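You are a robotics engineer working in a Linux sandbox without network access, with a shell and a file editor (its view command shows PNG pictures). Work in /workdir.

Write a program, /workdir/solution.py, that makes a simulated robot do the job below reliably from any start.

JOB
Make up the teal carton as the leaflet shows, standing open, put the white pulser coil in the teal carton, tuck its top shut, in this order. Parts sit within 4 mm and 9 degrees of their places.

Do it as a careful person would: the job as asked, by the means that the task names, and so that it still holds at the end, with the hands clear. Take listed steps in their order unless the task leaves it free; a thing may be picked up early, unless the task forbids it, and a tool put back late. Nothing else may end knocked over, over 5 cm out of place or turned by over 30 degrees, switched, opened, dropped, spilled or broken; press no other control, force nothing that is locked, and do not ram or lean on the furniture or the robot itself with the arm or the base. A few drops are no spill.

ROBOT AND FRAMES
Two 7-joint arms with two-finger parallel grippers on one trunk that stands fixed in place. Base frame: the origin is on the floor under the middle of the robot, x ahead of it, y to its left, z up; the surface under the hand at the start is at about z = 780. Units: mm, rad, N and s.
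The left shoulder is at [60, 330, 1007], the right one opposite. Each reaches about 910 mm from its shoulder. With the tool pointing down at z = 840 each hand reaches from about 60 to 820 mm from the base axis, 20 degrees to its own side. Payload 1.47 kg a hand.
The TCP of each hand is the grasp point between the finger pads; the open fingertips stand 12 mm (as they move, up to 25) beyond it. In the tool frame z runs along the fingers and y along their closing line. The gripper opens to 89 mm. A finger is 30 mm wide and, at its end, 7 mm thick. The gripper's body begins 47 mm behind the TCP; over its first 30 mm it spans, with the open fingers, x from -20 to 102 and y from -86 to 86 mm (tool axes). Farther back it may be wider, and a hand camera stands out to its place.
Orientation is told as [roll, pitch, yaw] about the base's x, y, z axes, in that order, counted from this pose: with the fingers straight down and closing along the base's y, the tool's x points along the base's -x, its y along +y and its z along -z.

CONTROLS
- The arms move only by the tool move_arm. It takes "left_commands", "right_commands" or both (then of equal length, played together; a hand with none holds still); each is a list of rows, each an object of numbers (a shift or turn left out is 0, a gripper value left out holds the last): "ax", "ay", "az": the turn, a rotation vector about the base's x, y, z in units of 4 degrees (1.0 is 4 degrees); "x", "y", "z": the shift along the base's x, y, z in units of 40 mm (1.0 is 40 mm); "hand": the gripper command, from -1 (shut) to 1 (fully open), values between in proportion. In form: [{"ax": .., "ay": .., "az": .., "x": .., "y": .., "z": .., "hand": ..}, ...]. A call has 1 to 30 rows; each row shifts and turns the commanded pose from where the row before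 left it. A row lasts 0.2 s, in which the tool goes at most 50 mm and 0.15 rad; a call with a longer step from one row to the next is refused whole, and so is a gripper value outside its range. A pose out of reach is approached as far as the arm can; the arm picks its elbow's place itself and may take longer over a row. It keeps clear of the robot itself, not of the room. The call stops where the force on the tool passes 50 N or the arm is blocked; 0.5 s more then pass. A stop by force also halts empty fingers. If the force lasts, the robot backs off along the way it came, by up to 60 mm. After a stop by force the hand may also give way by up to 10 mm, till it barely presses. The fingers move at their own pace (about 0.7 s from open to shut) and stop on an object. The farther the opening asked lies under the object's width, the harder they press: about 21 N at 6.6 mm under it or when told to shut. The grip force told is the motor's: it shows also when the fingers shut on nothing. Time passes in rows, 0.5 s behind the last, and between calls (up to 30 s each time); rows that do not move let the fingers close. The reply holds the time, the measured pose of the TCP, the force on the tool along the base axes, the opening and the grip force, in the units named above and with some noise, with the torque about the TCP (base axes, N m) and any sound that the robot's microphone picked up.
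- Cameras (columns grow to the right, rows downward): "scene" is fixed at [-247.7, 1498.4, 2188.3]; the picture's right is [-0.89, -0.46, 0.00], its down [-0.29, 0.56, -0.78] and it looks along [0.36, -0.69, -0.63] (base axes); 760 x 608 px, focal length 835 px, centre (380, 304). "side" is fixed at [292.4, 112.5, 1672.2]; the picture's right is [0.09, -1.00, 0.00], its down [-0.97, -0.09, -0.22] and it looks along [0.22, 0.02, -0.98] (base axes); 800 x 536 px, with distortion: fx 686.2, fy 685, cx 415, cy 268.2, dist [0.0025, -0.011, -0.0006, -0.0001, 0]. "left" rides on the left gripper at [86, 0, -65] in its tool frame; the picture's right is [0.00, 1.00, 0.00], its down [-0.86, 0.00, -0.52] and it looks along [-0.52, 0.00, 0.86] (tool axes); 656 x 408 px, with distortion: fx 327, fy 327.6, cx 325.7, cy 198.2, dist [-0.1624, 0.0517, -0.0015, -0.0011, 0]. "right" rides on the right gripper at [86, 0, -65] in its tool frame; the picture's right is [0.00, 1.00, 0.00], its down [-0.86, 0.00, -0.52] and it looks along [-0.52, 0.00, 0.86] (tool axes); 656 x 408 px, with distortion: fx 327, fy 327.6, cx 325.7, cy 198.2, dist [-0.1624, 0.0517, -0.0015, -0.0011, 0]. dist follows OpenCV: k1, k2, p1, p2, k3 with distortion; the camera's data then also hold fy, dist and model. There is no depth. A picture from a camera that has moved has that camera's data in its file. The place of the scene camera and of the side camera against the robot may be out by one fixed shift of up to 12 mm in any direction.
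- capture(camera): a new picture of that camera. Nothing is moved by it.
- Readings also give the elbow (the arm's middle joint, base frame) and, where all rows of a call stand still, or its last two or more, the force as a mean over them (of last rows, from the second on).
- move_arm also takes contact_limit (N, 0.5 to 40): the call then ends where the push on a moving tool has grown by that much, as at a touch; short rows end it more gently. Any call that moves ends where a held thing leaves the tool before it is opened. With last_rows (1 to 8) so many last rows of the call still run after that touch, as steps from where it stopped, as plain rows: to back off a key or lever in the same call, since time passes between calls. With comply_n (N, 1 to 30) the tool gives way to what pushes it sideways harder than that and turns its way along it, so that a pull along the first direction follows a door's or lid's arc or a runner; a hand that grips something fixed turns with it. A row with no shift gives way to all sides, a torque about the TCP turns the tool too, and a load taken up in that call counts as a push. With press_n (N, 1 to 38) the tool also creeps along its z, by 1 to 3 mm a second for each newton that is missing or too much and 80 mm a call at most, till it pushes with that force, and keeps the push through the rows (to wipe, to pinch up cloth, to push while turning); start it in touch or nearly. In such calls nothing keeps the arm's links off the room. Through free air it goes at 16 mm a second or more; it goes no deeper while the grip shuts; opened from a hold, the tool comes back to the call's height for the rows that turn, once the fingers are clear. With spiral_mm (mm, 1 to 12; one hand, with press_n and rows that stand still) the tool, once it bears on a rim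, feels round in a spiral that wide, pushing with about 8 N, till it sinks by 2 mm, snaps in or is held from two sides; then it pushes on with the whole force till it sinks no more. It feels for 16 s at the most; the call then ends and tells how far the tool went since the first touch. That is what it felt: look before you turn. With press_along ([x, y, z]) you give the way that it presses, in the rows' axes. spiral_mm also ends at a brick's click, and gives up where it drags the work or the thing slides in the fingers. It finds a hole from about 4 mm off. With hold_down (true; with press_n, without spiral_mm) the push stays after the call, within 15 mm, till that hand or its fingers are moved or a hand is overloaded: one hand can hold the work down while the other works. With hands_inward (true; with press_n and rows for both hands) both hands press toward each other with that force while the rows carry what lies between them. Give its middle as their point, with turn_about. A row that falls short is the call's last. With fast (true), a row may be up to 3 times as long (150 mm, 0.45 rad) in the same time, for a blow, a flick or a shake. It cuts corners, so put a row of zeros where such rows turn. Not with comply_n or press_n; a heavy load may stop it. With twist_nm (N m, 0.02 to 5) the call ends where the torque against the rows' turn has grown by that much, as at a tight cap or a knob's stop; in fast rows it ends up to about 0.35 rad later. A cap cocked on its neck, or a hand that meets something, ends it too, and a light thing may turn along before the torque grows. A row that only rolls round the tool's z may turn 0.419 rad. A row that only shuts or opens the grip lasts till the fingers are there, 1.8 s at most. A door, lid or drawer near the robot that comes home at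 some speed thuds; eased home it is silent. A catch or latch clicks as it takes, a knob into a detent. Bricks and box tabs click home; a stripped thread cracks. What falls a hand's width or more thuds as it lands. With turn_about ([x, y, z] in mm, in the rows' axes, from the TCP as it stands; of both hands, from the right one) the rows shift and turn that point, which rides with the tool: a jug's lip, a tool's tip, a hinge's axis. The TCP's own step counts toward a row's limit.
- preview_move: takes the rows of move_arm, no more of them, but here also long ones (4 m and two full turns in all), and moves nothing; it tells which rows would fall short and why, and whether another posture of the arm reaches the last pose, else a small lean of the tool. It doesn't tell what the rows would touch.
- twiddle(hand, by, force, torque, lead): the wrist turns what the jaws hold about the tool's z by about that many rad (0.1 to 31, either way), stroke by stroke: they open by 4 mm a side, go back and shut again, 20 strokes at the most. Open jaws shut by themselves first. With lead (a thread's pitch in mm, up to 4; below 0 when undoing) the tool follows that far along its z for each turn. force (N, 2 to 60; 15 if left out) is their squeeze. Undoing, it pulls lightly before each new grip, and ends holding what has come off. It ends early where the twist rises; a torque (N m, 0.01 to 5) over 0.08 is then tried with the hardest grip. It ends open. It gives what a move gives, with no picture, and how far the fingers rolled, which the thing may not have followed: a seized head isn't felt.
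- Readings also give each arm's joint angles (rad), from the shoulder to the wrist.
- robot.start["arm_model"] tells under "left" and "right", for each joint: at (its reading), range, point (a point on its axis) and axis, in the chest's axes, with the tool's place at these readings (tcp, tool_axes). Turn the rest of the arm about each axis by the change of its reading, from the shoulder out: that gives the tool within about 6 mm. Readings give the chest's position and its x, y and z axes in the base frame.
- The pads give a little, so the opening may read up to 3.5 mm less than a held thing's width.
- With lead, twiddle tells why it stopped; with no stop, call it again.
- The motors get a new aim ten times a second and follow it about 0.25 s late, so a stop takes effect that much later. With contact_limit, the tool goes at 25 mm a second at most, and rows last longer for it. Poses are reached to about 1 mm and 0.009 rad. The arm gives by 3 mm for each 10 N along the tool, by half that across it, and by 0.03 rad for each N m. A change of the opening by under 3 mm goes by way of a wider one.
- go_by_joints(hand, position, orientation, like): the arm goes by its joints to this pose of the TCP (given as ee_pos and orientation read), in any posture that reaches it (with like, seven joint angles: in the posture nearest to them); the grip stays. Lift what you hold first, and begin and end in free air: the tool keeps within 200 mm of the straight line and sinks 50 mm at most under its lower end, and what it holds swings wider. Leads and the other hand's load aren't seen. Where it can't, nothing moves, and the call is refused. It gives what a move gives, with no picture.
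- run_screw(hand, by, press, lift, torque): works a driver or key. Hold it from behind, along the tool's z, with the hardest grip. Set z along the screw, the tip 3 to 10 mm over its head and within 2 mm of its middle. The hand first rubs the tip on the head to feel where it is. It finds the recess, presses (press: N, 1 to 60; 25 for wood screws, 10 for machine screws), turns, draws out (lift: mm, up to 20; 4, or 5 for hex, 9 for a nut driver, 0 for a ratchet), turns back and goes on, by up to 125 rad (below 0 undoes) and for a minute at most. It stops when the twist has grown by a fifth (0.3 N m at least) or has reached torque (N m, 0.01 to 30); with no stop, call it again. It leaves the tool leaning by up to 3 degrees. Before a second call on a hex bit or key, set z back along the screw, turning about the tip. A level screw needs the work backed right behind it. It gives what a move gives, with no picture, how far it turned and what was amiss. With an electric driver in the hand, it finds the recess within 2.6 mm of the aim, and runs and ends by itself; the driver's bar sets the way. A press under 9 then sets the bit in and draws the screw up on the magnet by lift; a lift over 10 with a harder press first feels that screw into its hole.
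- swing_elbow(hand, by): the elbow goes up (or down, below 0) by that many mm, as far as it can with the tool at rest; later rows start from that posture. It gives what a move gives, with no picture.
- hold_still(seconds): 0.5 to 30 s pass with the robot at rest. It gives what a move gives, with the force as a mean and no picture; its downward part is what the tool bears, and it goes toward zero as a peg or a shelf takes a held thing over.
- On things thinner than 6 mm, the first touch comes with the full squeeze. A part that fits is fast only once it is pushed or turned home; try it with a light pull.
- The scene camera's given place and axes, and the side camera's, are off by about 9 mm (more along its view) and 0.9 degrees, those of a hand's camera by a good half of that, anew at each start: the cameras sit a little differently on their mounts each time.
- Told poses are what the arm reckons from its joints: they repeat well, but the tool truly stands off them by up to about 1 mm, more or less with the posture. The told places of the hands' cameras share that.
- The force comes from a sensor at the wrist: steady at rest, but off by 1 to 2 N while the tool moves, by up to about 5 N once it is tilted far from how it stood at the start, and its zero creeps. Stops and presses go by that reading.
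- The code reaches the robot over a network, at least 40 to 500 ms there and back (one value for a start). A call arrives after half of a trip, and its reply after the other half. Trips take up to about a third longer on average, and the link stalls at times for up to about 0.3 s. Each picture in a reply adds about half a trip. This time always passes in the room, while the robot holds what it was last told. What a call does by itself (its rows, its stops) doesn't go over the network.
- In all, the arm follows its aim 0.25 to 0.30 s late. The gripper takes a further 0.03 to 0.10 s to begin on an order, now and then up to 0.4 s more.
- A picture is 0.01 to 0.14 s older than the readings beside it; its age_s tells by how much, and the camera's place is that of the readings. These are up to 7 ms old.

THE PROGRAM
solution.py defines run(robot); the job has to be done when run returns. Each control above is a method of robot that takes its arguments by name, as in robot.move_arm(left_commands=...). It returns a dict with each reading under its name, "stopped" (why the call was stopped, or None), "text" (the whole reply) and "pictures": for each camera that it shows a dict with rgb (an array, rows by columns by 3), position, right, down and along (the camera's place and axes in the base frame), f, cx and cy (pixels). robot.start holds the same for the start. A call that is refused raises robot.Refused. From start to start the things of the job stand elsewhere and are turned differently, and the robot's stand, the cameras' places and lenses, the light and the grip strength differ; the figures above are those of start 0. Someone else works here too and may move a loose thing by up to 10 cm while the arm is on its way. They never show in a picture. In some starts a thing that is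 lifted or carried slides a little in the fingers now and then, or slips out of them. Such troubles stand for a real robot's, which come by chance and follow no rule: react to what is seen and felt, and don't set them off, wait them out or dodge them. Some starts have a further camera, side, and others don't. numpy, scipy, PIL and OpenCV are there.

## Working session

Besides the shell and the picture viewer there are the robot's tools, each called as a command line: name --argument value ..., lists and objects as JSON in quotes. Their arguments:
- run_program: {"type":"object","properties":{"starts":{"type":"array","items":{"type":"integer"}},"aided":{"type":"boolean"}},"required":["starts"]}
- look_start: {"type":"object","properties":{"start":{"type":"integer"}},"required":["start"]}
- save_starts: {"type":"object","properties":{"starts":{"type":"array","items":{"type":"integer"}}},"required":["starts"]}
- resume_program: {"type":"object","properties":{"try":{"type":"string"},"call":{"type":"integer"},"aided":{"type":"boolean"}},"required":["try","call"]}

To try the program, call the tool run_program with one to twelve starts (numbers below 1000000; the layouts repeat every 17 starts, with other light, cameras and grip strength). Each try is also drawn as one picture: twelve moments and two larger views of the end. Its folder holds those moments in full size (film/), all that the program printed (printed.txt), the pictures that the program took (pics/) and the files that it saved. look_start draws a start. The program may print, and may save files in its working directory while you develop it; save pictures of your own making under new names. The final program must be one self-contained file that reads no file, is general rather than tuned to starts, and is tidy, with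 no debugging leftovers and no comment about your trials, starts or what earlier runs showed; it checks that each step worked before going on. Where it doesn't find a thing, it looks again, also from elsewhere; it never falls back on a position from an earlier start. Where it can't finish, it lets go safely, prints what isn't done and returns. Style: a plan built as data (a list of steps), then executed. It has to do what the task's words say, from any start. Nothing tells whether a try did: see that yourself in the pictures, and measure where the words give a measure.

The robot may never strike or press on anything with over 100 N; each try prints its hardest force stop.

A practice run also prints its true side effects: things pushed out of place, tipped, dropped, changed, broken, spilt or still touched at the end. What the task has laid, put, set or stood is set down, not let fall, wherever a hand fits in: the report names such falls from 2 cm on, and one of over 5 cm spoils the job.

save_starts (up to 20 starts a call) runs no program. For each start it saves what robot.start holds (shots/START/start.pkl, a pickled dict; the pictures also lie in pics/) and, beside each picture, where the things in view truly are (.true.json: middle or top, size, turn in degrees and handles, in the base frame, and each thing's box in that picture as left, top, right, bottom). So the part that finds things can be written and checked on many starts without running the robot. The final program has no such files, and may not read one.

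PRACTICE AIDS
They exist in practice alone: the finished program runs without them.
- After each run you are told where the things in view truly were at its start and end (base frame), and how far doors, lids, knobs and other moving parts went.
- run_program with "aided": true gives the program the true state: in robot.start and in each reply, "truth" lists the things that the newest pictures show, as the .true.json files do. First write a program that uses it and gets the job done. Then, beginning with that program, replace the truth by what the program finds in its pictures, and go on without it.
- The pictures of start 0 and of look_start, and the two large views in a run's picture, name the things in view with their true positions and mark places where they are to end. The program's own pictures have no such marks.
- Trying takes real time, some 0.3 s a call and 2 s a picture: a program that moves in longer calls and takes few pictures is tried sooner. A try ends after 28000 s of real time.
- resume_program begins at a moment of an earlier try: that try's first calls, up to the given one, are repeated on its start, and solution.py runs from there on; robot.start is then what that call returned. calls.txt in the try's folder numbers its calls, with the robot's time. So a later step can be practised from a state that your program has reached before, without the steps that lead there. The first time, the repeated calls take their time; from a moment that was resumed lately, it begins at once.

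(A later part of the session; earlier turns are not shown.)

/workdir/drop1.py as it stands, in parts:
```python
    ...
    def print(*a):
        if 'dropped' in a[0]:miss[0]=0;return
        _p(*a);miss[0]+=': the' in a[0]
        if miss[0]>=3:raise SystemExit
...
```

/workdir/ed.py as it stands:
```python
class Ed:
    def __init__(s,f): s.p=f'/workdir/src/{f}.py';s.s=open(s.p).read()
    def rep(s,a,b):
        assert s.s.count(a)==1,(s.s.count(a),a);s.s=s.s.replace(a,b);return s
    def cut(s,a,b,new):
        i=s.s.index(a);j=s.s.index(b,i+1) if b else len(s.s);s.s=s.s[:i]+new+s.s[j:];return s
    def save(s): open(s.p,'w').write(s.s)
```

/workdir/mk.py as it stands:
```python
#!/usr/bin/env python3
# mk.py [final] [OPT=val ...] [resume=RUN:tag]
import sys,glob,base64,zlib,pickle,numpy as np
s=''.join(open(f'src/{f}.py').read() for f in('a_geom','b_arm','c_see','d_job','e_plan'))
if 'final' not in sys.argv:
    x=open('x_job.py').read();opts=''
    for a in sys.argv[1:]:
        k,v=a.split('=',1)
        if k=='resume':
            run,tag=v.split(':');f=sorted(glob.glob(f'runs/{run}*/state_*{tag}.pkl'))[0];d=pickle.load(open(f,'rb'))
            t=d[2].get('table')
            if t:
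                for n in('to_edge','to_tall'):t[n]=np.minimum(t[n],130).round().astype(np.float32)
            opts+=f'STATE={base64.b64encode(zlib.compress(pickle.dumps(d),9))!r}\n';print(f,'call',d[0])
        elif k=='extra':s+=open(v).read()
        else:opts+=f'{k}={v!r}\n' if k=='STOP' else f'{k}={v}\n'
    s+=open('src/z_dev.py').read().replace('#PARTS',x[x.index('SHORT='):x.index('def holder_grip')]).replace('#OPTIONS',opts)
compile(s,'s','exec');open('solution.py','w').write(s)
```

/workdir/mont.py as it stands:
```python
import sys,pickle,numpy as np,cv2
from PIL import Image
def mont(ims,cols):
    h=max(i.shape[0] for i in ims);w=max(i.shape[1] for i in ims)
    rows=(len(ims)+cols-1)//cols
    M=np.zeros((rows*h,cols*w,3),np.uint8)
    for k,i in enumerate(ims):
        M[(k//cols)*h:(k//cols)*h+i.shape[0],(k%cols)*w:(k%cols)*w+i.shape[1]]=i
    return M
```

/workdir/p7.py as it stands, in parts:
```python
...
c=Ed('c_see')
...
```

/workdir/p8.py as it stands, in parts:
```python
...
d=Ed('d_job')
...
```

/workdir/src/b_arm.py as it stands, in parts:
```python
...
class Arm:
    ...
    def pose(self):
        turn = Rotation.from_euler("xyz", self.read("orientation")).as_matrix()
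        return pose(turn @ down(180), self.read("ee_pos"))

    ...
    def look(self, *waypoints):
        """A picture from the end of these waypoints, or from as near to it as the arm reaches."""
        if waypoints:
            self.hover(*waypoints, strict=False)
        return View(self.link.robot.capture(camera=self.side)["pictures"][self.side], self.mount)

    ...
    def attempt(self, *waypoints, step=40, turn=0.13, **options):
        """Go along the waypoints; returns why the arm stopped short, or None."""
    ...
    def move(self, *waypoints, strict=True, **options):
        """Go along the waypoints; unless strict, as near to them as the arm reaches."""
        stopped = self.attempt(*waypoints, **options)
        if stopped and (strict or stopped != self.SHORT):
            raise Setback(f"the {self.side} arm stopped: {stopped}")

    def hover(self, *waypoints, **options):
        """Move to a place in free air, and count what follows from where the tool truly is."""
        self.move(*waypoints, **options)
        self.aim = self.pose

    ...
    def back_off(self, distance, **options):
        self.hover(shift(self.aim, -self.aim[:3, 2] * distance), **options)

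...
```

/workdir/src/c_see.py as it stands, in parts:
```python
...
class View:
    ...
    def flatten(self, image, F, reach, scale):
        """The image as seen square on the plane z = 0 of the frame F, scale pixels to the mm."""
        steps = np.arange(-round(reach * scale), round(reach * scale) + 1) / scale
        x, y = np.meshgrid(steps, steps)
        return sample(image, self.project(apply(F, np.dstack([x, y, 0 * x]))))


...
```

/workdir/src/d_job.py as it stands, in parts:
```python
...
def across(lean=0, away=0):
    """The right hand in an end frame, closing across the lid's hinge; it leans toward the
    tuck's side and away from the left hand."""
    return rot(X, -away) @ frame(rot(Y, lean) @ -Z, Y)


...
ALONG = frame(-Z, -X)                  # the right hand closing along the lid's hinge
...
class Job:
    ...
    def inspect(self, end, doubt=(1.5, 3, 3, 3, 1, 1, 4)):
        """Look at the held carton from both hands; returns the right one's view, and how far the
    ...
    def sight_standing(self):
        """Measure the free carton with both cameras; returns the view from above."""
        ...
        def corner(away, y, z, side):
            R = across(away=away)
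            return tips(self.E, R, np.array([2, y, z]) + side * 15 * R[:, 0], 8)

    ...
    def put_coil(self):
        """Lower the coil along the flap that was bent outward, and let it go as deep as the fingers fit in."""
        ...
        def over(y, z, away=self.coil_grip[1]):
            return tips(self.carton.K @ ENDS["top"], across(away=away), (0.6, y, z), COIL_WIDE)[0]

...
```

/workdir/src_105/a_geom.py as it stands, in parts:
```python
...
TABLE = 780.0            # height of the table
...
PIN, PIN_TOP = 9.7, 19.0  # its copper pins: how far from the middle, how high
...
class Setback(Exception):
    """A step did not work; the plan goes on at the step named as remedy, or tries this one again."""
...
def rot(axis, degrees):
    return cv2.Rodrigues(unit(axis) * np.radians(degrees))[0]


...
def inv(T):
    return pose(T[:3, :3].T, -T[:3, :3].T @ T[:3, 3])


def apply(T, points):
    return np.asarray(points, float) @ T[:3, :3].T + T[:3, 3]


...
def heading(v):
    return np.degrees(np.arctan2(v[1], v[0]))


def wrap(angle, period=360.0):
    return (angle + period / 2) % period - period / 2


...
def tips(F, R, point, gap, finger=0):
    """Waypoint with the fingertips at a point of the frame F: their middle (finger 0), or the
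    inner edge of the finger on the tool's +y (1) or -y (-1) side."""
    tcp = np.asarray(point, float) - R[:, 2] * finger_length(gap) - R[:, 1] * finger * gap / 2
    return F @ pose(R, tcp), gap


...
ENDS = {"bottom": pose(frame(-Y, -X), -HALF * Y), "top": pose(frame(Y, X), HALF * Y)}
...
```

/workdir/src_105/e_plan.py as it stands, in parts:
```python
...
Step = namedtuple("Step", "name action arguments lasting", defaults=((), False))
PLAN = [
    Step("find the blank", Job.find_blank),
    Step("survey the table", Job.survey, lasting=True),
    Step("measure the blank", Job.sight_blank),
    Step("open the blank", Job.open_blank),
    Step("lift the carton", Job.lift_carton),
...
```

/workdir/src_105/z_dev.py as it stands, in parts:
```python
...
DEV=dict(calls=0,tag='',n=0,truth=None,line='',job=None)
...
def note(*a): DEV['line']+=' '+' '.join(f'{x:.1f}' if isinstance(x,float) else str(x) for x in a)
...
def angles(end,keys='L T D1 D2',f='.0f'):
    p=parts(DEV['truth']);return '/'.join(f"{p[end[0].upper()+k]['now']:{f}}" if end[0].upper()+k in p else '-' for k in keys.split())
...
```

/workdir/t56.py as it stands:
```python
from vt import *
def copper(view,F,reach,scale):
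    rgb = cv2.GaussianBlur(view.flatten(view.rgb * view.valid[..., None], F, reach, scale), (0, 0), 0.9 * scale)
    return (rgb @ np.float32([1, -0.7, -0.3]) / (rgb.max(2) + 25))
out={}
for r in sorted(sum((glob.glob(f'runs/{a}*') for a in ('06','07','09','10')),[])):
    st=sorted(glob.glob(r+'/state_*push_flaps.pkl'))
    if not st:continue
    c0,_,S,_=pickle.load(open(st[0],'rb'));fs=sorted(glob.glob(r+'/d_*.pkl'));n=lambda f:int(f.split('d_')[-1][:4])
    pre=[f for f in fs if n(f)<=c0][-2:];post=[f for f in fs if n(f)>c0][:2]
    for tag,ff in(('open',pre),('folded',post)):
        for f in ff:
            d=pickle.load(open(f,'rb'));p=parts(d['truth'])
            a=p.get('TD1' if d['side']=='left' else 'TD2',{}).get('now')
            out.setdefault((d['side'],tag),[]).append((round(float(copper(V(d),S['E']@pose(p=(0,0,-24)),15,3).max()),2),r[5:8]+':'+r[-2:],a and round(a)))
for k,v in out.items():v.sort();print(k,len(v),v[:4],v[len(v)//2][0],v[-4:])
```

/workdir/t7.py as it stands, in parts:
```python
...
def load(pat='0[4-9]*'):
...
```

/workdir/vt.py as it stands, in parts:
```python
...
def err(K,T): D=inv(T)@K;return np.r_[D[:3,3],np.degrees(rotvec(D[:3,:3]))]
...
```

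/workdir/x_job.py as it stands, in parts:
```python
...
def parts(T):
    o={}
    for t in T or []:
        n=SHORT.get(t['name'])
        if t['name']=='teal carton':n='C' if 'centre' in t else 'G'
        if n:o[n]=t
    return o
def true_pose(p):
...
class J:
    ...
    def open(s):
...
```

```bash
cd /workdir && sed -i "s/n=lambda f:int(f.split('d_')\[-1\]\[:4\])/n=lambda f:int(os.path.basename(f)[2:6])/" t56.py && python3 t56.py
```

```text
('left', 'open') 33 [(0.22, '106:72', 15), (0.33, '095:55', 0.0), (0.34, '065:21', 6), (0.35, '065:26', 0.0)] 0.37 [(0.38, '095:57', 0.0), (0.39, '060:t0', 0.0), (0.39, '065:18', 0.0), (0.41, '065:20', 4)]
('right', 'open') 33 [(0.03, '065:20', 100), (0.33, '065:22', -38), (0.34, '075:30', -41), (0.34, '095:56', -36)] 0.36 [(0.37, '106:67', -34), (0.37, '106:71', -39), (0.38, '106:66', -36), (0.38, '106:72', -40)]
('left', 'folded') 33 [(-0.03, '106:72', 56), (-0.02, '065:18', 51), (-0.02, '065:21', 56), (-0.02, '075:27', 51)] -0.01 [(0.01, '075:33', 52), (0.01, '095:54', 56), (0.02, '065:20', -20), (0.03, '060:t2', 56)]
('right', 'folded') 33 [(0.01, '060:t0', 100), (0.01, '065:22', 100), (0.01, '095:54', 88), (0.02, '060:t2', 100)] 0.03 [(0.06, '106:66', 84), (0.07, '065:25', 87), (0.08, '065:20', 100), (0.34, '106:73', -66)]
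```

```bash
cd /workdir && cat > e9.py <<'EOF'
from ed import Ed
Ed('c_see').rep('''def spot_coil(view, F, reach, count=1):
    """The best matches of the coil's two copper pins and the stud between them in the plane z = 0
    of the frame F, as pairs of a score and a frame whose x runs through the pins."""
    scale = 1 if reach > 60 else 3
    rgb = cv2.GaussianBlur(view.flatten(view.rgb * view.valid[..., None], F, reach, scale), (0, 0), 0.9 * scale)
    light = rgb.max(2) + 25
    copper = np.maximum(rgb @ np.float32([1, -0.7, -0.3]) / light, -0.03)
''','''def copper_and_light(view, F, reach, scale=3):
    """How coppery and how bright the plane z = 0 of the frame F looks."""
    rgb = cv2.GaussianBlur(view.flatten(view.rgb * view.valid[..., None], F, reach, scale), (0, 0), 0.9 * scale)
    light = rgb.max(2) + 25
    return np.maximum(rgb @ np.float32([1, -0.7, -0.3]) / light, -0.03), light


def spot_coil(view, F, reach, count=1):
    """The best matches of the coil's two copper pins and the stud between them in the plane z = 0
    of the frame F, as pairs of a score and a frame whose x runs through the pins."""
    scale = 1 if reach > 60 else 3
    copper, light = copper_and_light(view, F, reach, scale)
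''').save()
e=Ed('d_job')
e.rep('''returns the right one's view, and how far the
        carton is off its place."""''','''returns their views, and how far the carton is
        off its place."""''')
e.rep('return views[1], off[:3, 3], np.degrees','return views, off[:3, 3], np.degrees')
e.rep('view or self.inspect(end)[0], getattr','view or self.inspect(end)[0][1], getattr')
e.rep('''        arm.hover(corner(0, 38, 45, 1), step=20)
        arm.move(corner(0, 38, 14, 1), corner(0, 28, 14, 1), step=6)
''','''        arm.hover(corner(-10, 46, 45, 1), step=20)
        arm.move(corner(-10, 46, 3, 1), corner(-6, 36, 7, 1), corner(0, 28, 12, 1), step=6)
''')
e.rep('''        self.carton = replace(self.carton, top=(*self.carton.top[:2], 60))

    def sight_lid''','''        self.carton = replace(self.carton, top=(*self.carton.top[:2], 60))
        for view in self.inspect("top")[0]:
            if copper_and_light(view, self.E @ pose(p=PINS * Z), 15)[0].max() > 0.16:
                raise Setback("the dust flaps do not cover the coil")

    def sight_lid''')
e.rep('''STATION = 170 ''','''PINS = -23.5                           # the top of the packed coil in the top's end frame
STATION = 170 ''')
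e.rep('over(4, 22), over(0.5, 16), over(0, -4.5)','over(4, 22), over(-0.5, 16), over(-1, -4.5)')
e.rep('''        if self.sight_contents():
            return "steady the carton"''','''        if self.sight_contents():
            return "centre the coil"''')
e.rep('''        if self.packed:
            return "steady the carton"
        arm = self.right''','''        if self.packed:
            return "centre the coil"
        arm = self.right''')
e.rep('''    def sight_contents(self):''','''    def centre_coil(self):
        """Slide the coil to the middle of the carton's floor, with the shut fingers pressing on its pins."""
        arm = self.right
        for slack in (0.65, 0.7, 0.8, 1):
            self.sight_standing()
            E = self.carton.K @ ENDS["top"]
            off = inv(E) @ self.coil
            place, yaw = off[:3, 3] * (1, 1, 0), wrap(heading(off[:3, 1]), 180)
            if max(np.linalg.norm(place) / 4, abs(yaw) / 9) < slack:
                return
            onto = pose(rot(Z, yaw / 2), np.clip(0.65 * place, -4.5, 4.5)) @ pose(across())
            arm.hover(tips(E, onto[:3, :3], onto[:3, 3] + 55 * Z, 0))
            for z, step in ((PINS + 5, 8), (PINS - 6, 1)):
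                arm.attempt(tips(E, onto[:3, :3], onto[:3, 3] + z * Z, 0), step=step, contact_limit=2)
            slid = E @ inv(pose(rot(Z, yaw), place)) @ inv(E) @ arm.aim
            arm.attempt(*3 * [arm.aim], slid, step=1.5, turn=0.03, press_n=3)
            arm.aim = arm.pose
            arm.back_off(75, step=10)
            if not self.sight_contents():
                break
        raise Setback("the coil does not sit in the middle of the carton")

    def sight_contents(self):''')
e.rep('''pose(p=[*E[:2, 3], TABLE + PIN_TOP + 2]), 12)''','''pose(p=[*E[:2, 3], TABLE + PIN_TOP + 2]), 14)''')
e.save()
Ed('e_plan').rep('''    Step("steady the carton"''','''    Step("centre the coil", Job.centre_coil),
    Step("steady the carton"''').save()
Ed('z_dev').rep("if n in('put_coil','finish',","if n in('put_coil','centre_coil','finish',").rep("if n=='put_coil' and K is not None:note('in K',apply(inv(K),c['centre']),wrap(c['yaw']-heading(K[:3,0]),90).round(),c['tilt'],'seen',apply(inv(K),job.coil[:3,3])[[0,2]],angles('top'))",
"if n=='put_coil' and K is not None:note(apply(inv(K),c['centre'])[::2],wrap(c['yaw']-heading(K[:3,0]),90).round())\n                elif n=='centre_coil' and K is not None:note(apply(inv(K),c['centre'])[::2],wrap(c['yaw']-heading(K[:3,0]),90).round(),'seen',apply(inv(job.carton.K),job.coil[:3,3])[::2],wrap(heading(job.coil[:3,0])-heading(job.carton.K[:3,0]),90).round())").rep("elif n!='finish':note('coil err'","elif n!='finish' and np.linalg.norm(job.coil[:2,3]-c['centre'][:2])>2:note('coil err'").save()
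EOF
python3 e9.py && cat > probe10.py <<'EOF'

def hook():
    i=[s.name for s in PLAN].index("steady the carton");old=PLAN[i].action
    def steady(job):
        if not DEV.get('once'):DEV['once']=1;return "centre the coil"
        return old(job)
    PLAN[i]=PLAN[i]._replace(action=steady)
EOF
./mk.py resume=106_start69:steady extra=probe10.py STOP=push_flaps
```

```text
runs/106_start69/state_0165_steady.pkl call 165
```

resume_program --try "106_start69" --call 165 --aided true

```text
start 69: the program ran to its end; ended at 309 s after 37 calls; force stops 0; side effects: teal carton is still touched; teal carton  back is still touched; picture: runs/110_start69/film.png
truly, at the start (base frame, mm): white pulser coil middle [534.0, -44.0, 790.0], turned 138.0 degrees; teal carton top [547.0, 56.0, 819.0], turned -180.0 degrees; top tuck middle [503.0, 149.0, 802.0], turned to 0.0 degrees (shut 90.0, open 0.0); top lid middle [503.0, 121.0, 802.0], turned to 0.0 degrees (shut 90.0, open 0.0); carton panel middle [503.0, 76.0, 802.0], turned to 6.0 degrees (shut 0.0, open 90.0); side panel middle [503.0, 76.0, 799.0], turned to 6.0 degrees (shut 0.0, open 90.0); top far-side dust flap middle [546.0, 109.0, 800.0], turned to 0.0 degrees (shut 90.0, open 0.0); bottom label-side dust flap middle [502.0, 44.0, 799.0], turned to -0.0 degrees (shut 90.0, open 0.0); carton panel middle [547.0, 77.0, 800.0], turned to 6.0 degrees (shut 0.0, open 90.0); blank rest middle [528.0, 77.0, 789.0], turned -90.0 degrees; bottom far-side dust flap middle [549.0, 44.0, 799.0], turned to 0.0 degrees (shut 90.0, open 0.0); bottom lid middle [547.0, 32.0, 796.0], turned to -0.0 degrees (shut 90.0, open 0.0); bottom tuck middle [548.0, 5.0, 796.0], turned to -0.0 degrees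 (shut 90.0, open 0.0); back box flap middle [565.0, -344.0, 915.0], turned to -18.0 degrees (shut 90.0, open -18.0); left box flap middle [456.0, -430.0, 912.0], turned to -18.0 degrees (shut 90.0, open -18.0); sealed carton middle [495.0, -383.0, 850.0], turned 0.0 degrees
truly, at the end (base frame, mm): teal carton middle [483.0, -176.0, 803.0], turned -71.0 degrees; white pulser coil middle [503.0, -168.0, 792.0], turned 111.0 degrees; teal carton top [504.0, -168.0, 783.0], turned -71.0 degrees; carton panel middle [497.0, -147.0, 803.0], turned to 89.3 degrees (shut 0.0, open 90.0); top far-side dust flap middle [500.0, -155.0, 832.0], turned to 50.2 degrees (shut 90.0, open 0.0); carton panel middle [525.0, -161.0, 803.0], turned to 89.2 degrees (shut 0.0, open 90.0); top label-side dust flap middle [507.0, -180.0, 827.0], turned to 78.4 degrees (shut 90.0, open 0.0); bottom label-side dust flap middle [509.0, -179.0, 781.0], turned to 89.3 degrees (shut 90.0, open 0.0); side panel middle [511.0, -190.0, 803.0], turned to 89.3 degrees (shut 0.0, open 90.0); top lid middle [542.0, -155.0, 838.0], turned to -56.8 degrees (shut 90.0, open 0.0); top tuck middle [559.0, -150.0, 856.0], turned to 57.7 degrees (shut 90.0, open 0.0); back box flap middle [565.0, -344.0, 915.0], turned to -18.0 degrees (shut 90.0, open -18.0); sealed carton middle [495.0, -383.0, 850.0], turned 0.0 degrees; sealed carton middle [542.0, -383.0, 850.0], turned 0.0 degrees; blank rest middle [528.0, 76.0, 789.0], turned -90.0 degrees; sealed carton middle [588.0, -383.0, 850.0], turned 0.0 degrees
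truly, parts that move: top tuck turns from 90 (shut) to 0 (open) degrees: 0 at the start, 0 to 57.8 on the way, 57.7 at the end; top lid turns from 90 (shut) to 0 (open) degrees: 0 at the start, -58.5 to 0 on the way, -56.8 at the end; carton panel turns from 0 (shut) to 90 (open) degrees: 6 at the start, 6 to 6 on the way, 6 at the end; side panel turns from 0 (shut) to 90 (open) degrees: 6 at the start, 6 to 89.5 on the way, 89.3 at the end; top far-side dust flap turns from 90 (shut) to 0 (open) degrees: 0 at the start, 0 to 91.5 on the way, 50.2 at the end; bottom label-side dust flap turns from 90 (shut) to 0 (open) degrees: -0 at the start, -0 to 89.6 on the way, 89.3 at the end; carton panel turns from 0 (shut) to 90 (open) degrees: 6 at the start, 6 to 6 on the way, 6 at the end; bottom far-side dust flap turns from 90 (shut) to 0 (open) degrees: 0 at the start, 0 to 89.4 on the way, 89.3 at the end
165 centre_coil: <stopped in row 9 (right hand): the force on the tool changed> [0.  0.4] 1.0 seen [1.8 1.1] 2.0
calls 202 t 309
```

```bash
cd /workdir && cat > t57.py <<'EOF'
from vt import *
A=[]
for r in sorted(sum((glob.glob(f'runs/{a}*') for a in ('075','09','106')),[])):
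    st=sorted(glob.glob(r+'/state_*steady.pkl'));fs=sorted(glob.glob(r+'/d_*steady.pkl'))
    if not st or len(fs)<4:continue
    S=pickle.load(open(st[0],'rb'))[2];d=pickle.load(open(fs[2],'rb'));p={}
    for f in [sorted(glob.glob(r+'/d_*put_coil.pkl'))[-1]]+fs[:2]:p.update(parts(pickle.load(open(f,'rb'))['truth']))
    K=true_pose(p);B=d['carton']['K'];c=p['coil']
    a=apply(inv(B),S['coil'][:3,3])[::2]-apply(inv(K),c['centre'])[::2]
    A.append(np.r_[a,wrap(heading(S['coil'][:3,0])-heading(B[:3,0])-c['yaw']+heading(K[:3,0]),90),err(B,K)[[0,2]],((S['coil'][:3,3]-c['centre'])@K[:3,:3])[::2]])
A=np.array(A);print(len(A),'rel x,z,yaw | carton x,z | coil x,z');print(A.mean(0));print(A.std(0));print(abs(A).max(0))
EOF
python3 t57.py; cat > probe11.py <<'EOF'

def hook():
    i=[s.name for s in PLAN].index("fold the top dust flaps");old=PLAN[i].action
    def push_flaps(job):
        job.right.aim=job.right.pose;job.right.opening=8
        try:return old(job)
        finally:note(angles('top'))
    PLAN[i]=PLAN[i]._replace(action=push_flaps)
EOF
./mk.py resume=106_start73:push_flaps extra=probe11.py
```

```text
22 rel x,z,yaw | carton x,z | coil x,z
[ 0.1  0.7 -0.2  0.  -0.7  0.1 -0. ]
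[0.4 0.6 1.5 0.5 0.4 0.5 0.5]
[1.  2.3 3.3 1.  1.4 1.3 1. ]
runs/106_start73/state_0181_push_flaps.pkl call 181
```

resume_program --try "106_start73" --call 190 --aided true

```text
start 73: the program ran to its end; ended at 400 s after 70 calls; force stops 0; side effects: none; picture: runs/111_start73/film.png
truly, at the start (base frame, mm): white pulser coil middle [491.0, 32.0, 790.0], turned 44.0 degrees; teal carton top [547.0, 83.0, 819.0], turned -178.0 degrees; back box flap middle [565.0, -294.0, 915.0], turned to -18.0 degrees (shut 90.0, open -18.0); left box flap middle [456.0, -380.0, 912.0], turned to -18.0 degrees (shut 90.0, open -18.0); top tuck middle [500.0, 175.0, 802.0], turned to 0.0 degrees (shut 90.0, open 0.0); bottom label-side dust flap middle [502.0, 70.0, 799.0], turned to -0.0 degrees (shut 90.0, open 0.0); bottom tuck middle [548.0, 32.0, 796.0], turned to -0.0 degrees (shut 90.0, open 0.0); sealed carton middle [495.0, -333.0, 850.0], turned 0.0 degrees; top lid middle [501.0, 147.0, 802.0], turned to 0.0 degrees (shut 90.0, open 0.0); carton panel middle [502.0, 103.0, 802.0], turned to 6.0 degrees (shut 0.0, open 90.0); bottom lid middle [547.0, 59.0, 796.0], turned to -0.0 degrees (shut 90.0, open 0.0); side panel middle [502.0, 103.0, 799.0], turned to 6.0 degrees (shut 0.0, open 90.0); bottom far-side dust flap middle [548.0, 72.0, 799.0], turned to 0.0 degrees (shut 90.0, open 0.0); sealed carton middle [542.0, -333.0, 850.0], turned 0.0 degrees; top far-side dust flap middle [544.0, 136.0, 800.0], turned to 0.0 degrees (shut 90.0, open 0.0); carton panel middle [546.0, 104.0, 800.0], turned to 6.0 degrees (shut 0.0, open 90.0)
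truly, at the end (base frame, mm): teal carton middle [530.0, -97.0, 803.0], turned -98.0 degrees; white pulser coil middle [551.0, -102.0, 792.0], turned -99.0 degrees; teal carton top [552.0, -100.0, 783.0], turned -98.0 degrees; blank rest middle [528.0, 103.0, 789.0], turned -89.0 degrees; top far-side dust flap middle [555.0, -89.0, 825.0], turned to 89.3 degrees (shut 90.0, open 0.0); carton panel middle [555.0, -78.0, 803.0], turned to 89.6 degrees (shut 0.0, open 90.0); top lid middle [552.0, -100.0, 826.0], turned to 90.0 degrees (shut 90.0, open 0.0); top tuck middle [532.0, -98.0, 819.0], turned to 98.9 degrees (shut 90.0, open 0.0); carton leaflet middle [742.0, -26.0, 913.0], turned -88.0 degrees; carton panel middle [574.0, -104.0, 803.0], turned to 89.6 degrees (shut 0.0, open 90.0); bottom far-side dust flap middle [552.0, -89.0, 781.0], turned to 89.3 degrees (shut 90.0, open 0.0); side panel middle [549.0, -122.0, 803.0], turned to 89.6 degrees (shut 0.0, open 90.0); bottom tuck middle [571.0, -103.0, 787.0], turned to 104.8 degrees (shut 90.0, open 0.0); back box flap middle [565.0, -294.0, 915.0], turned to -18.0 degrees (shut 90.0, open -18.0); bottom lid middle [552.0, -100.0, 780.0], turned to 90.0 degrees (shut 90.0, open 0.0); bottom label-side dust flap middle [552.0, -112.0, 781.0], turned to 89.3 degrees (shut 90.0, open 0.0)
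truly, parts that move: back box flap turns from 90 (shut) to -18 (open) degrees: -18 at the start, -18 to -18 on the way, -18 at the end; left box flap turns from 90 (shut) to -18 (open) degrees: -18 at the start, -18 to -18 on the way, -18 at the end; top tuck turns from 90 (shut) to 0 (open) degrees: 0 at the start, 0 to 108 on the way, 98.9 at the end; bottom label-side dust flap turns from 90 (shut) to 0 (open) degrees: -0 at the start, -0 to 94.6 on the way, 89.3 at the end; bottom tuck turns from 90 (shut) to 0 (open) degrees: -0 at the start, -0 to 105 on the way, 104.8 at the end; top lid turns from 90 (shut) to 0 (open) degrees: 0 at the start, -87.6 to 90 on the way, 90 at the end; carton panel turns from 0 (shut) to 90 (open) degrees: 6 at the start, 6 to 6 on the way, 6 at the end; bottom lid turns from 90 (shut) to 0 (open) degrees: -0 at the start, -57.7 to 90 on the way, 90 at the end
181 push_flaps: -56/55/50/75
193 tuckt: lid-72(-56) [59/55/84/78 81(82) 83(82) 94(94) 110(108) 59.2/108.0]
tuck the top shut: the tuck does not point at the slot
217 tuckt: lid-45(-36) [60/57/84/80 80(79) 82(80) 96(96) 96(96) 100(99) 63.5/98.9] lid90(90) > 90.0/98.9/89.3/-
244 finish: lid89(90)
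The coil is in the carton, and the carton is shut.
calls 251 t 400
```

```bash
cd /workdir && cp -r src src_111 && cat > probe12.py <<'EOF'

def hook():
    i=[s.name for s in PLAN].index("fold the bottom dust flaps");old=PLAN[i].action
    def pinch_flaps(job):
        job.right.look(tips(job.E, ALONG, (3, 0, 65), 58))
        old(job);job.right.look()
    PLAN[i]=PLAN[i]._replace(action=pinch_flaps)
EOF
./mk.py extra=probe12.py
```

```text
(no output)
```

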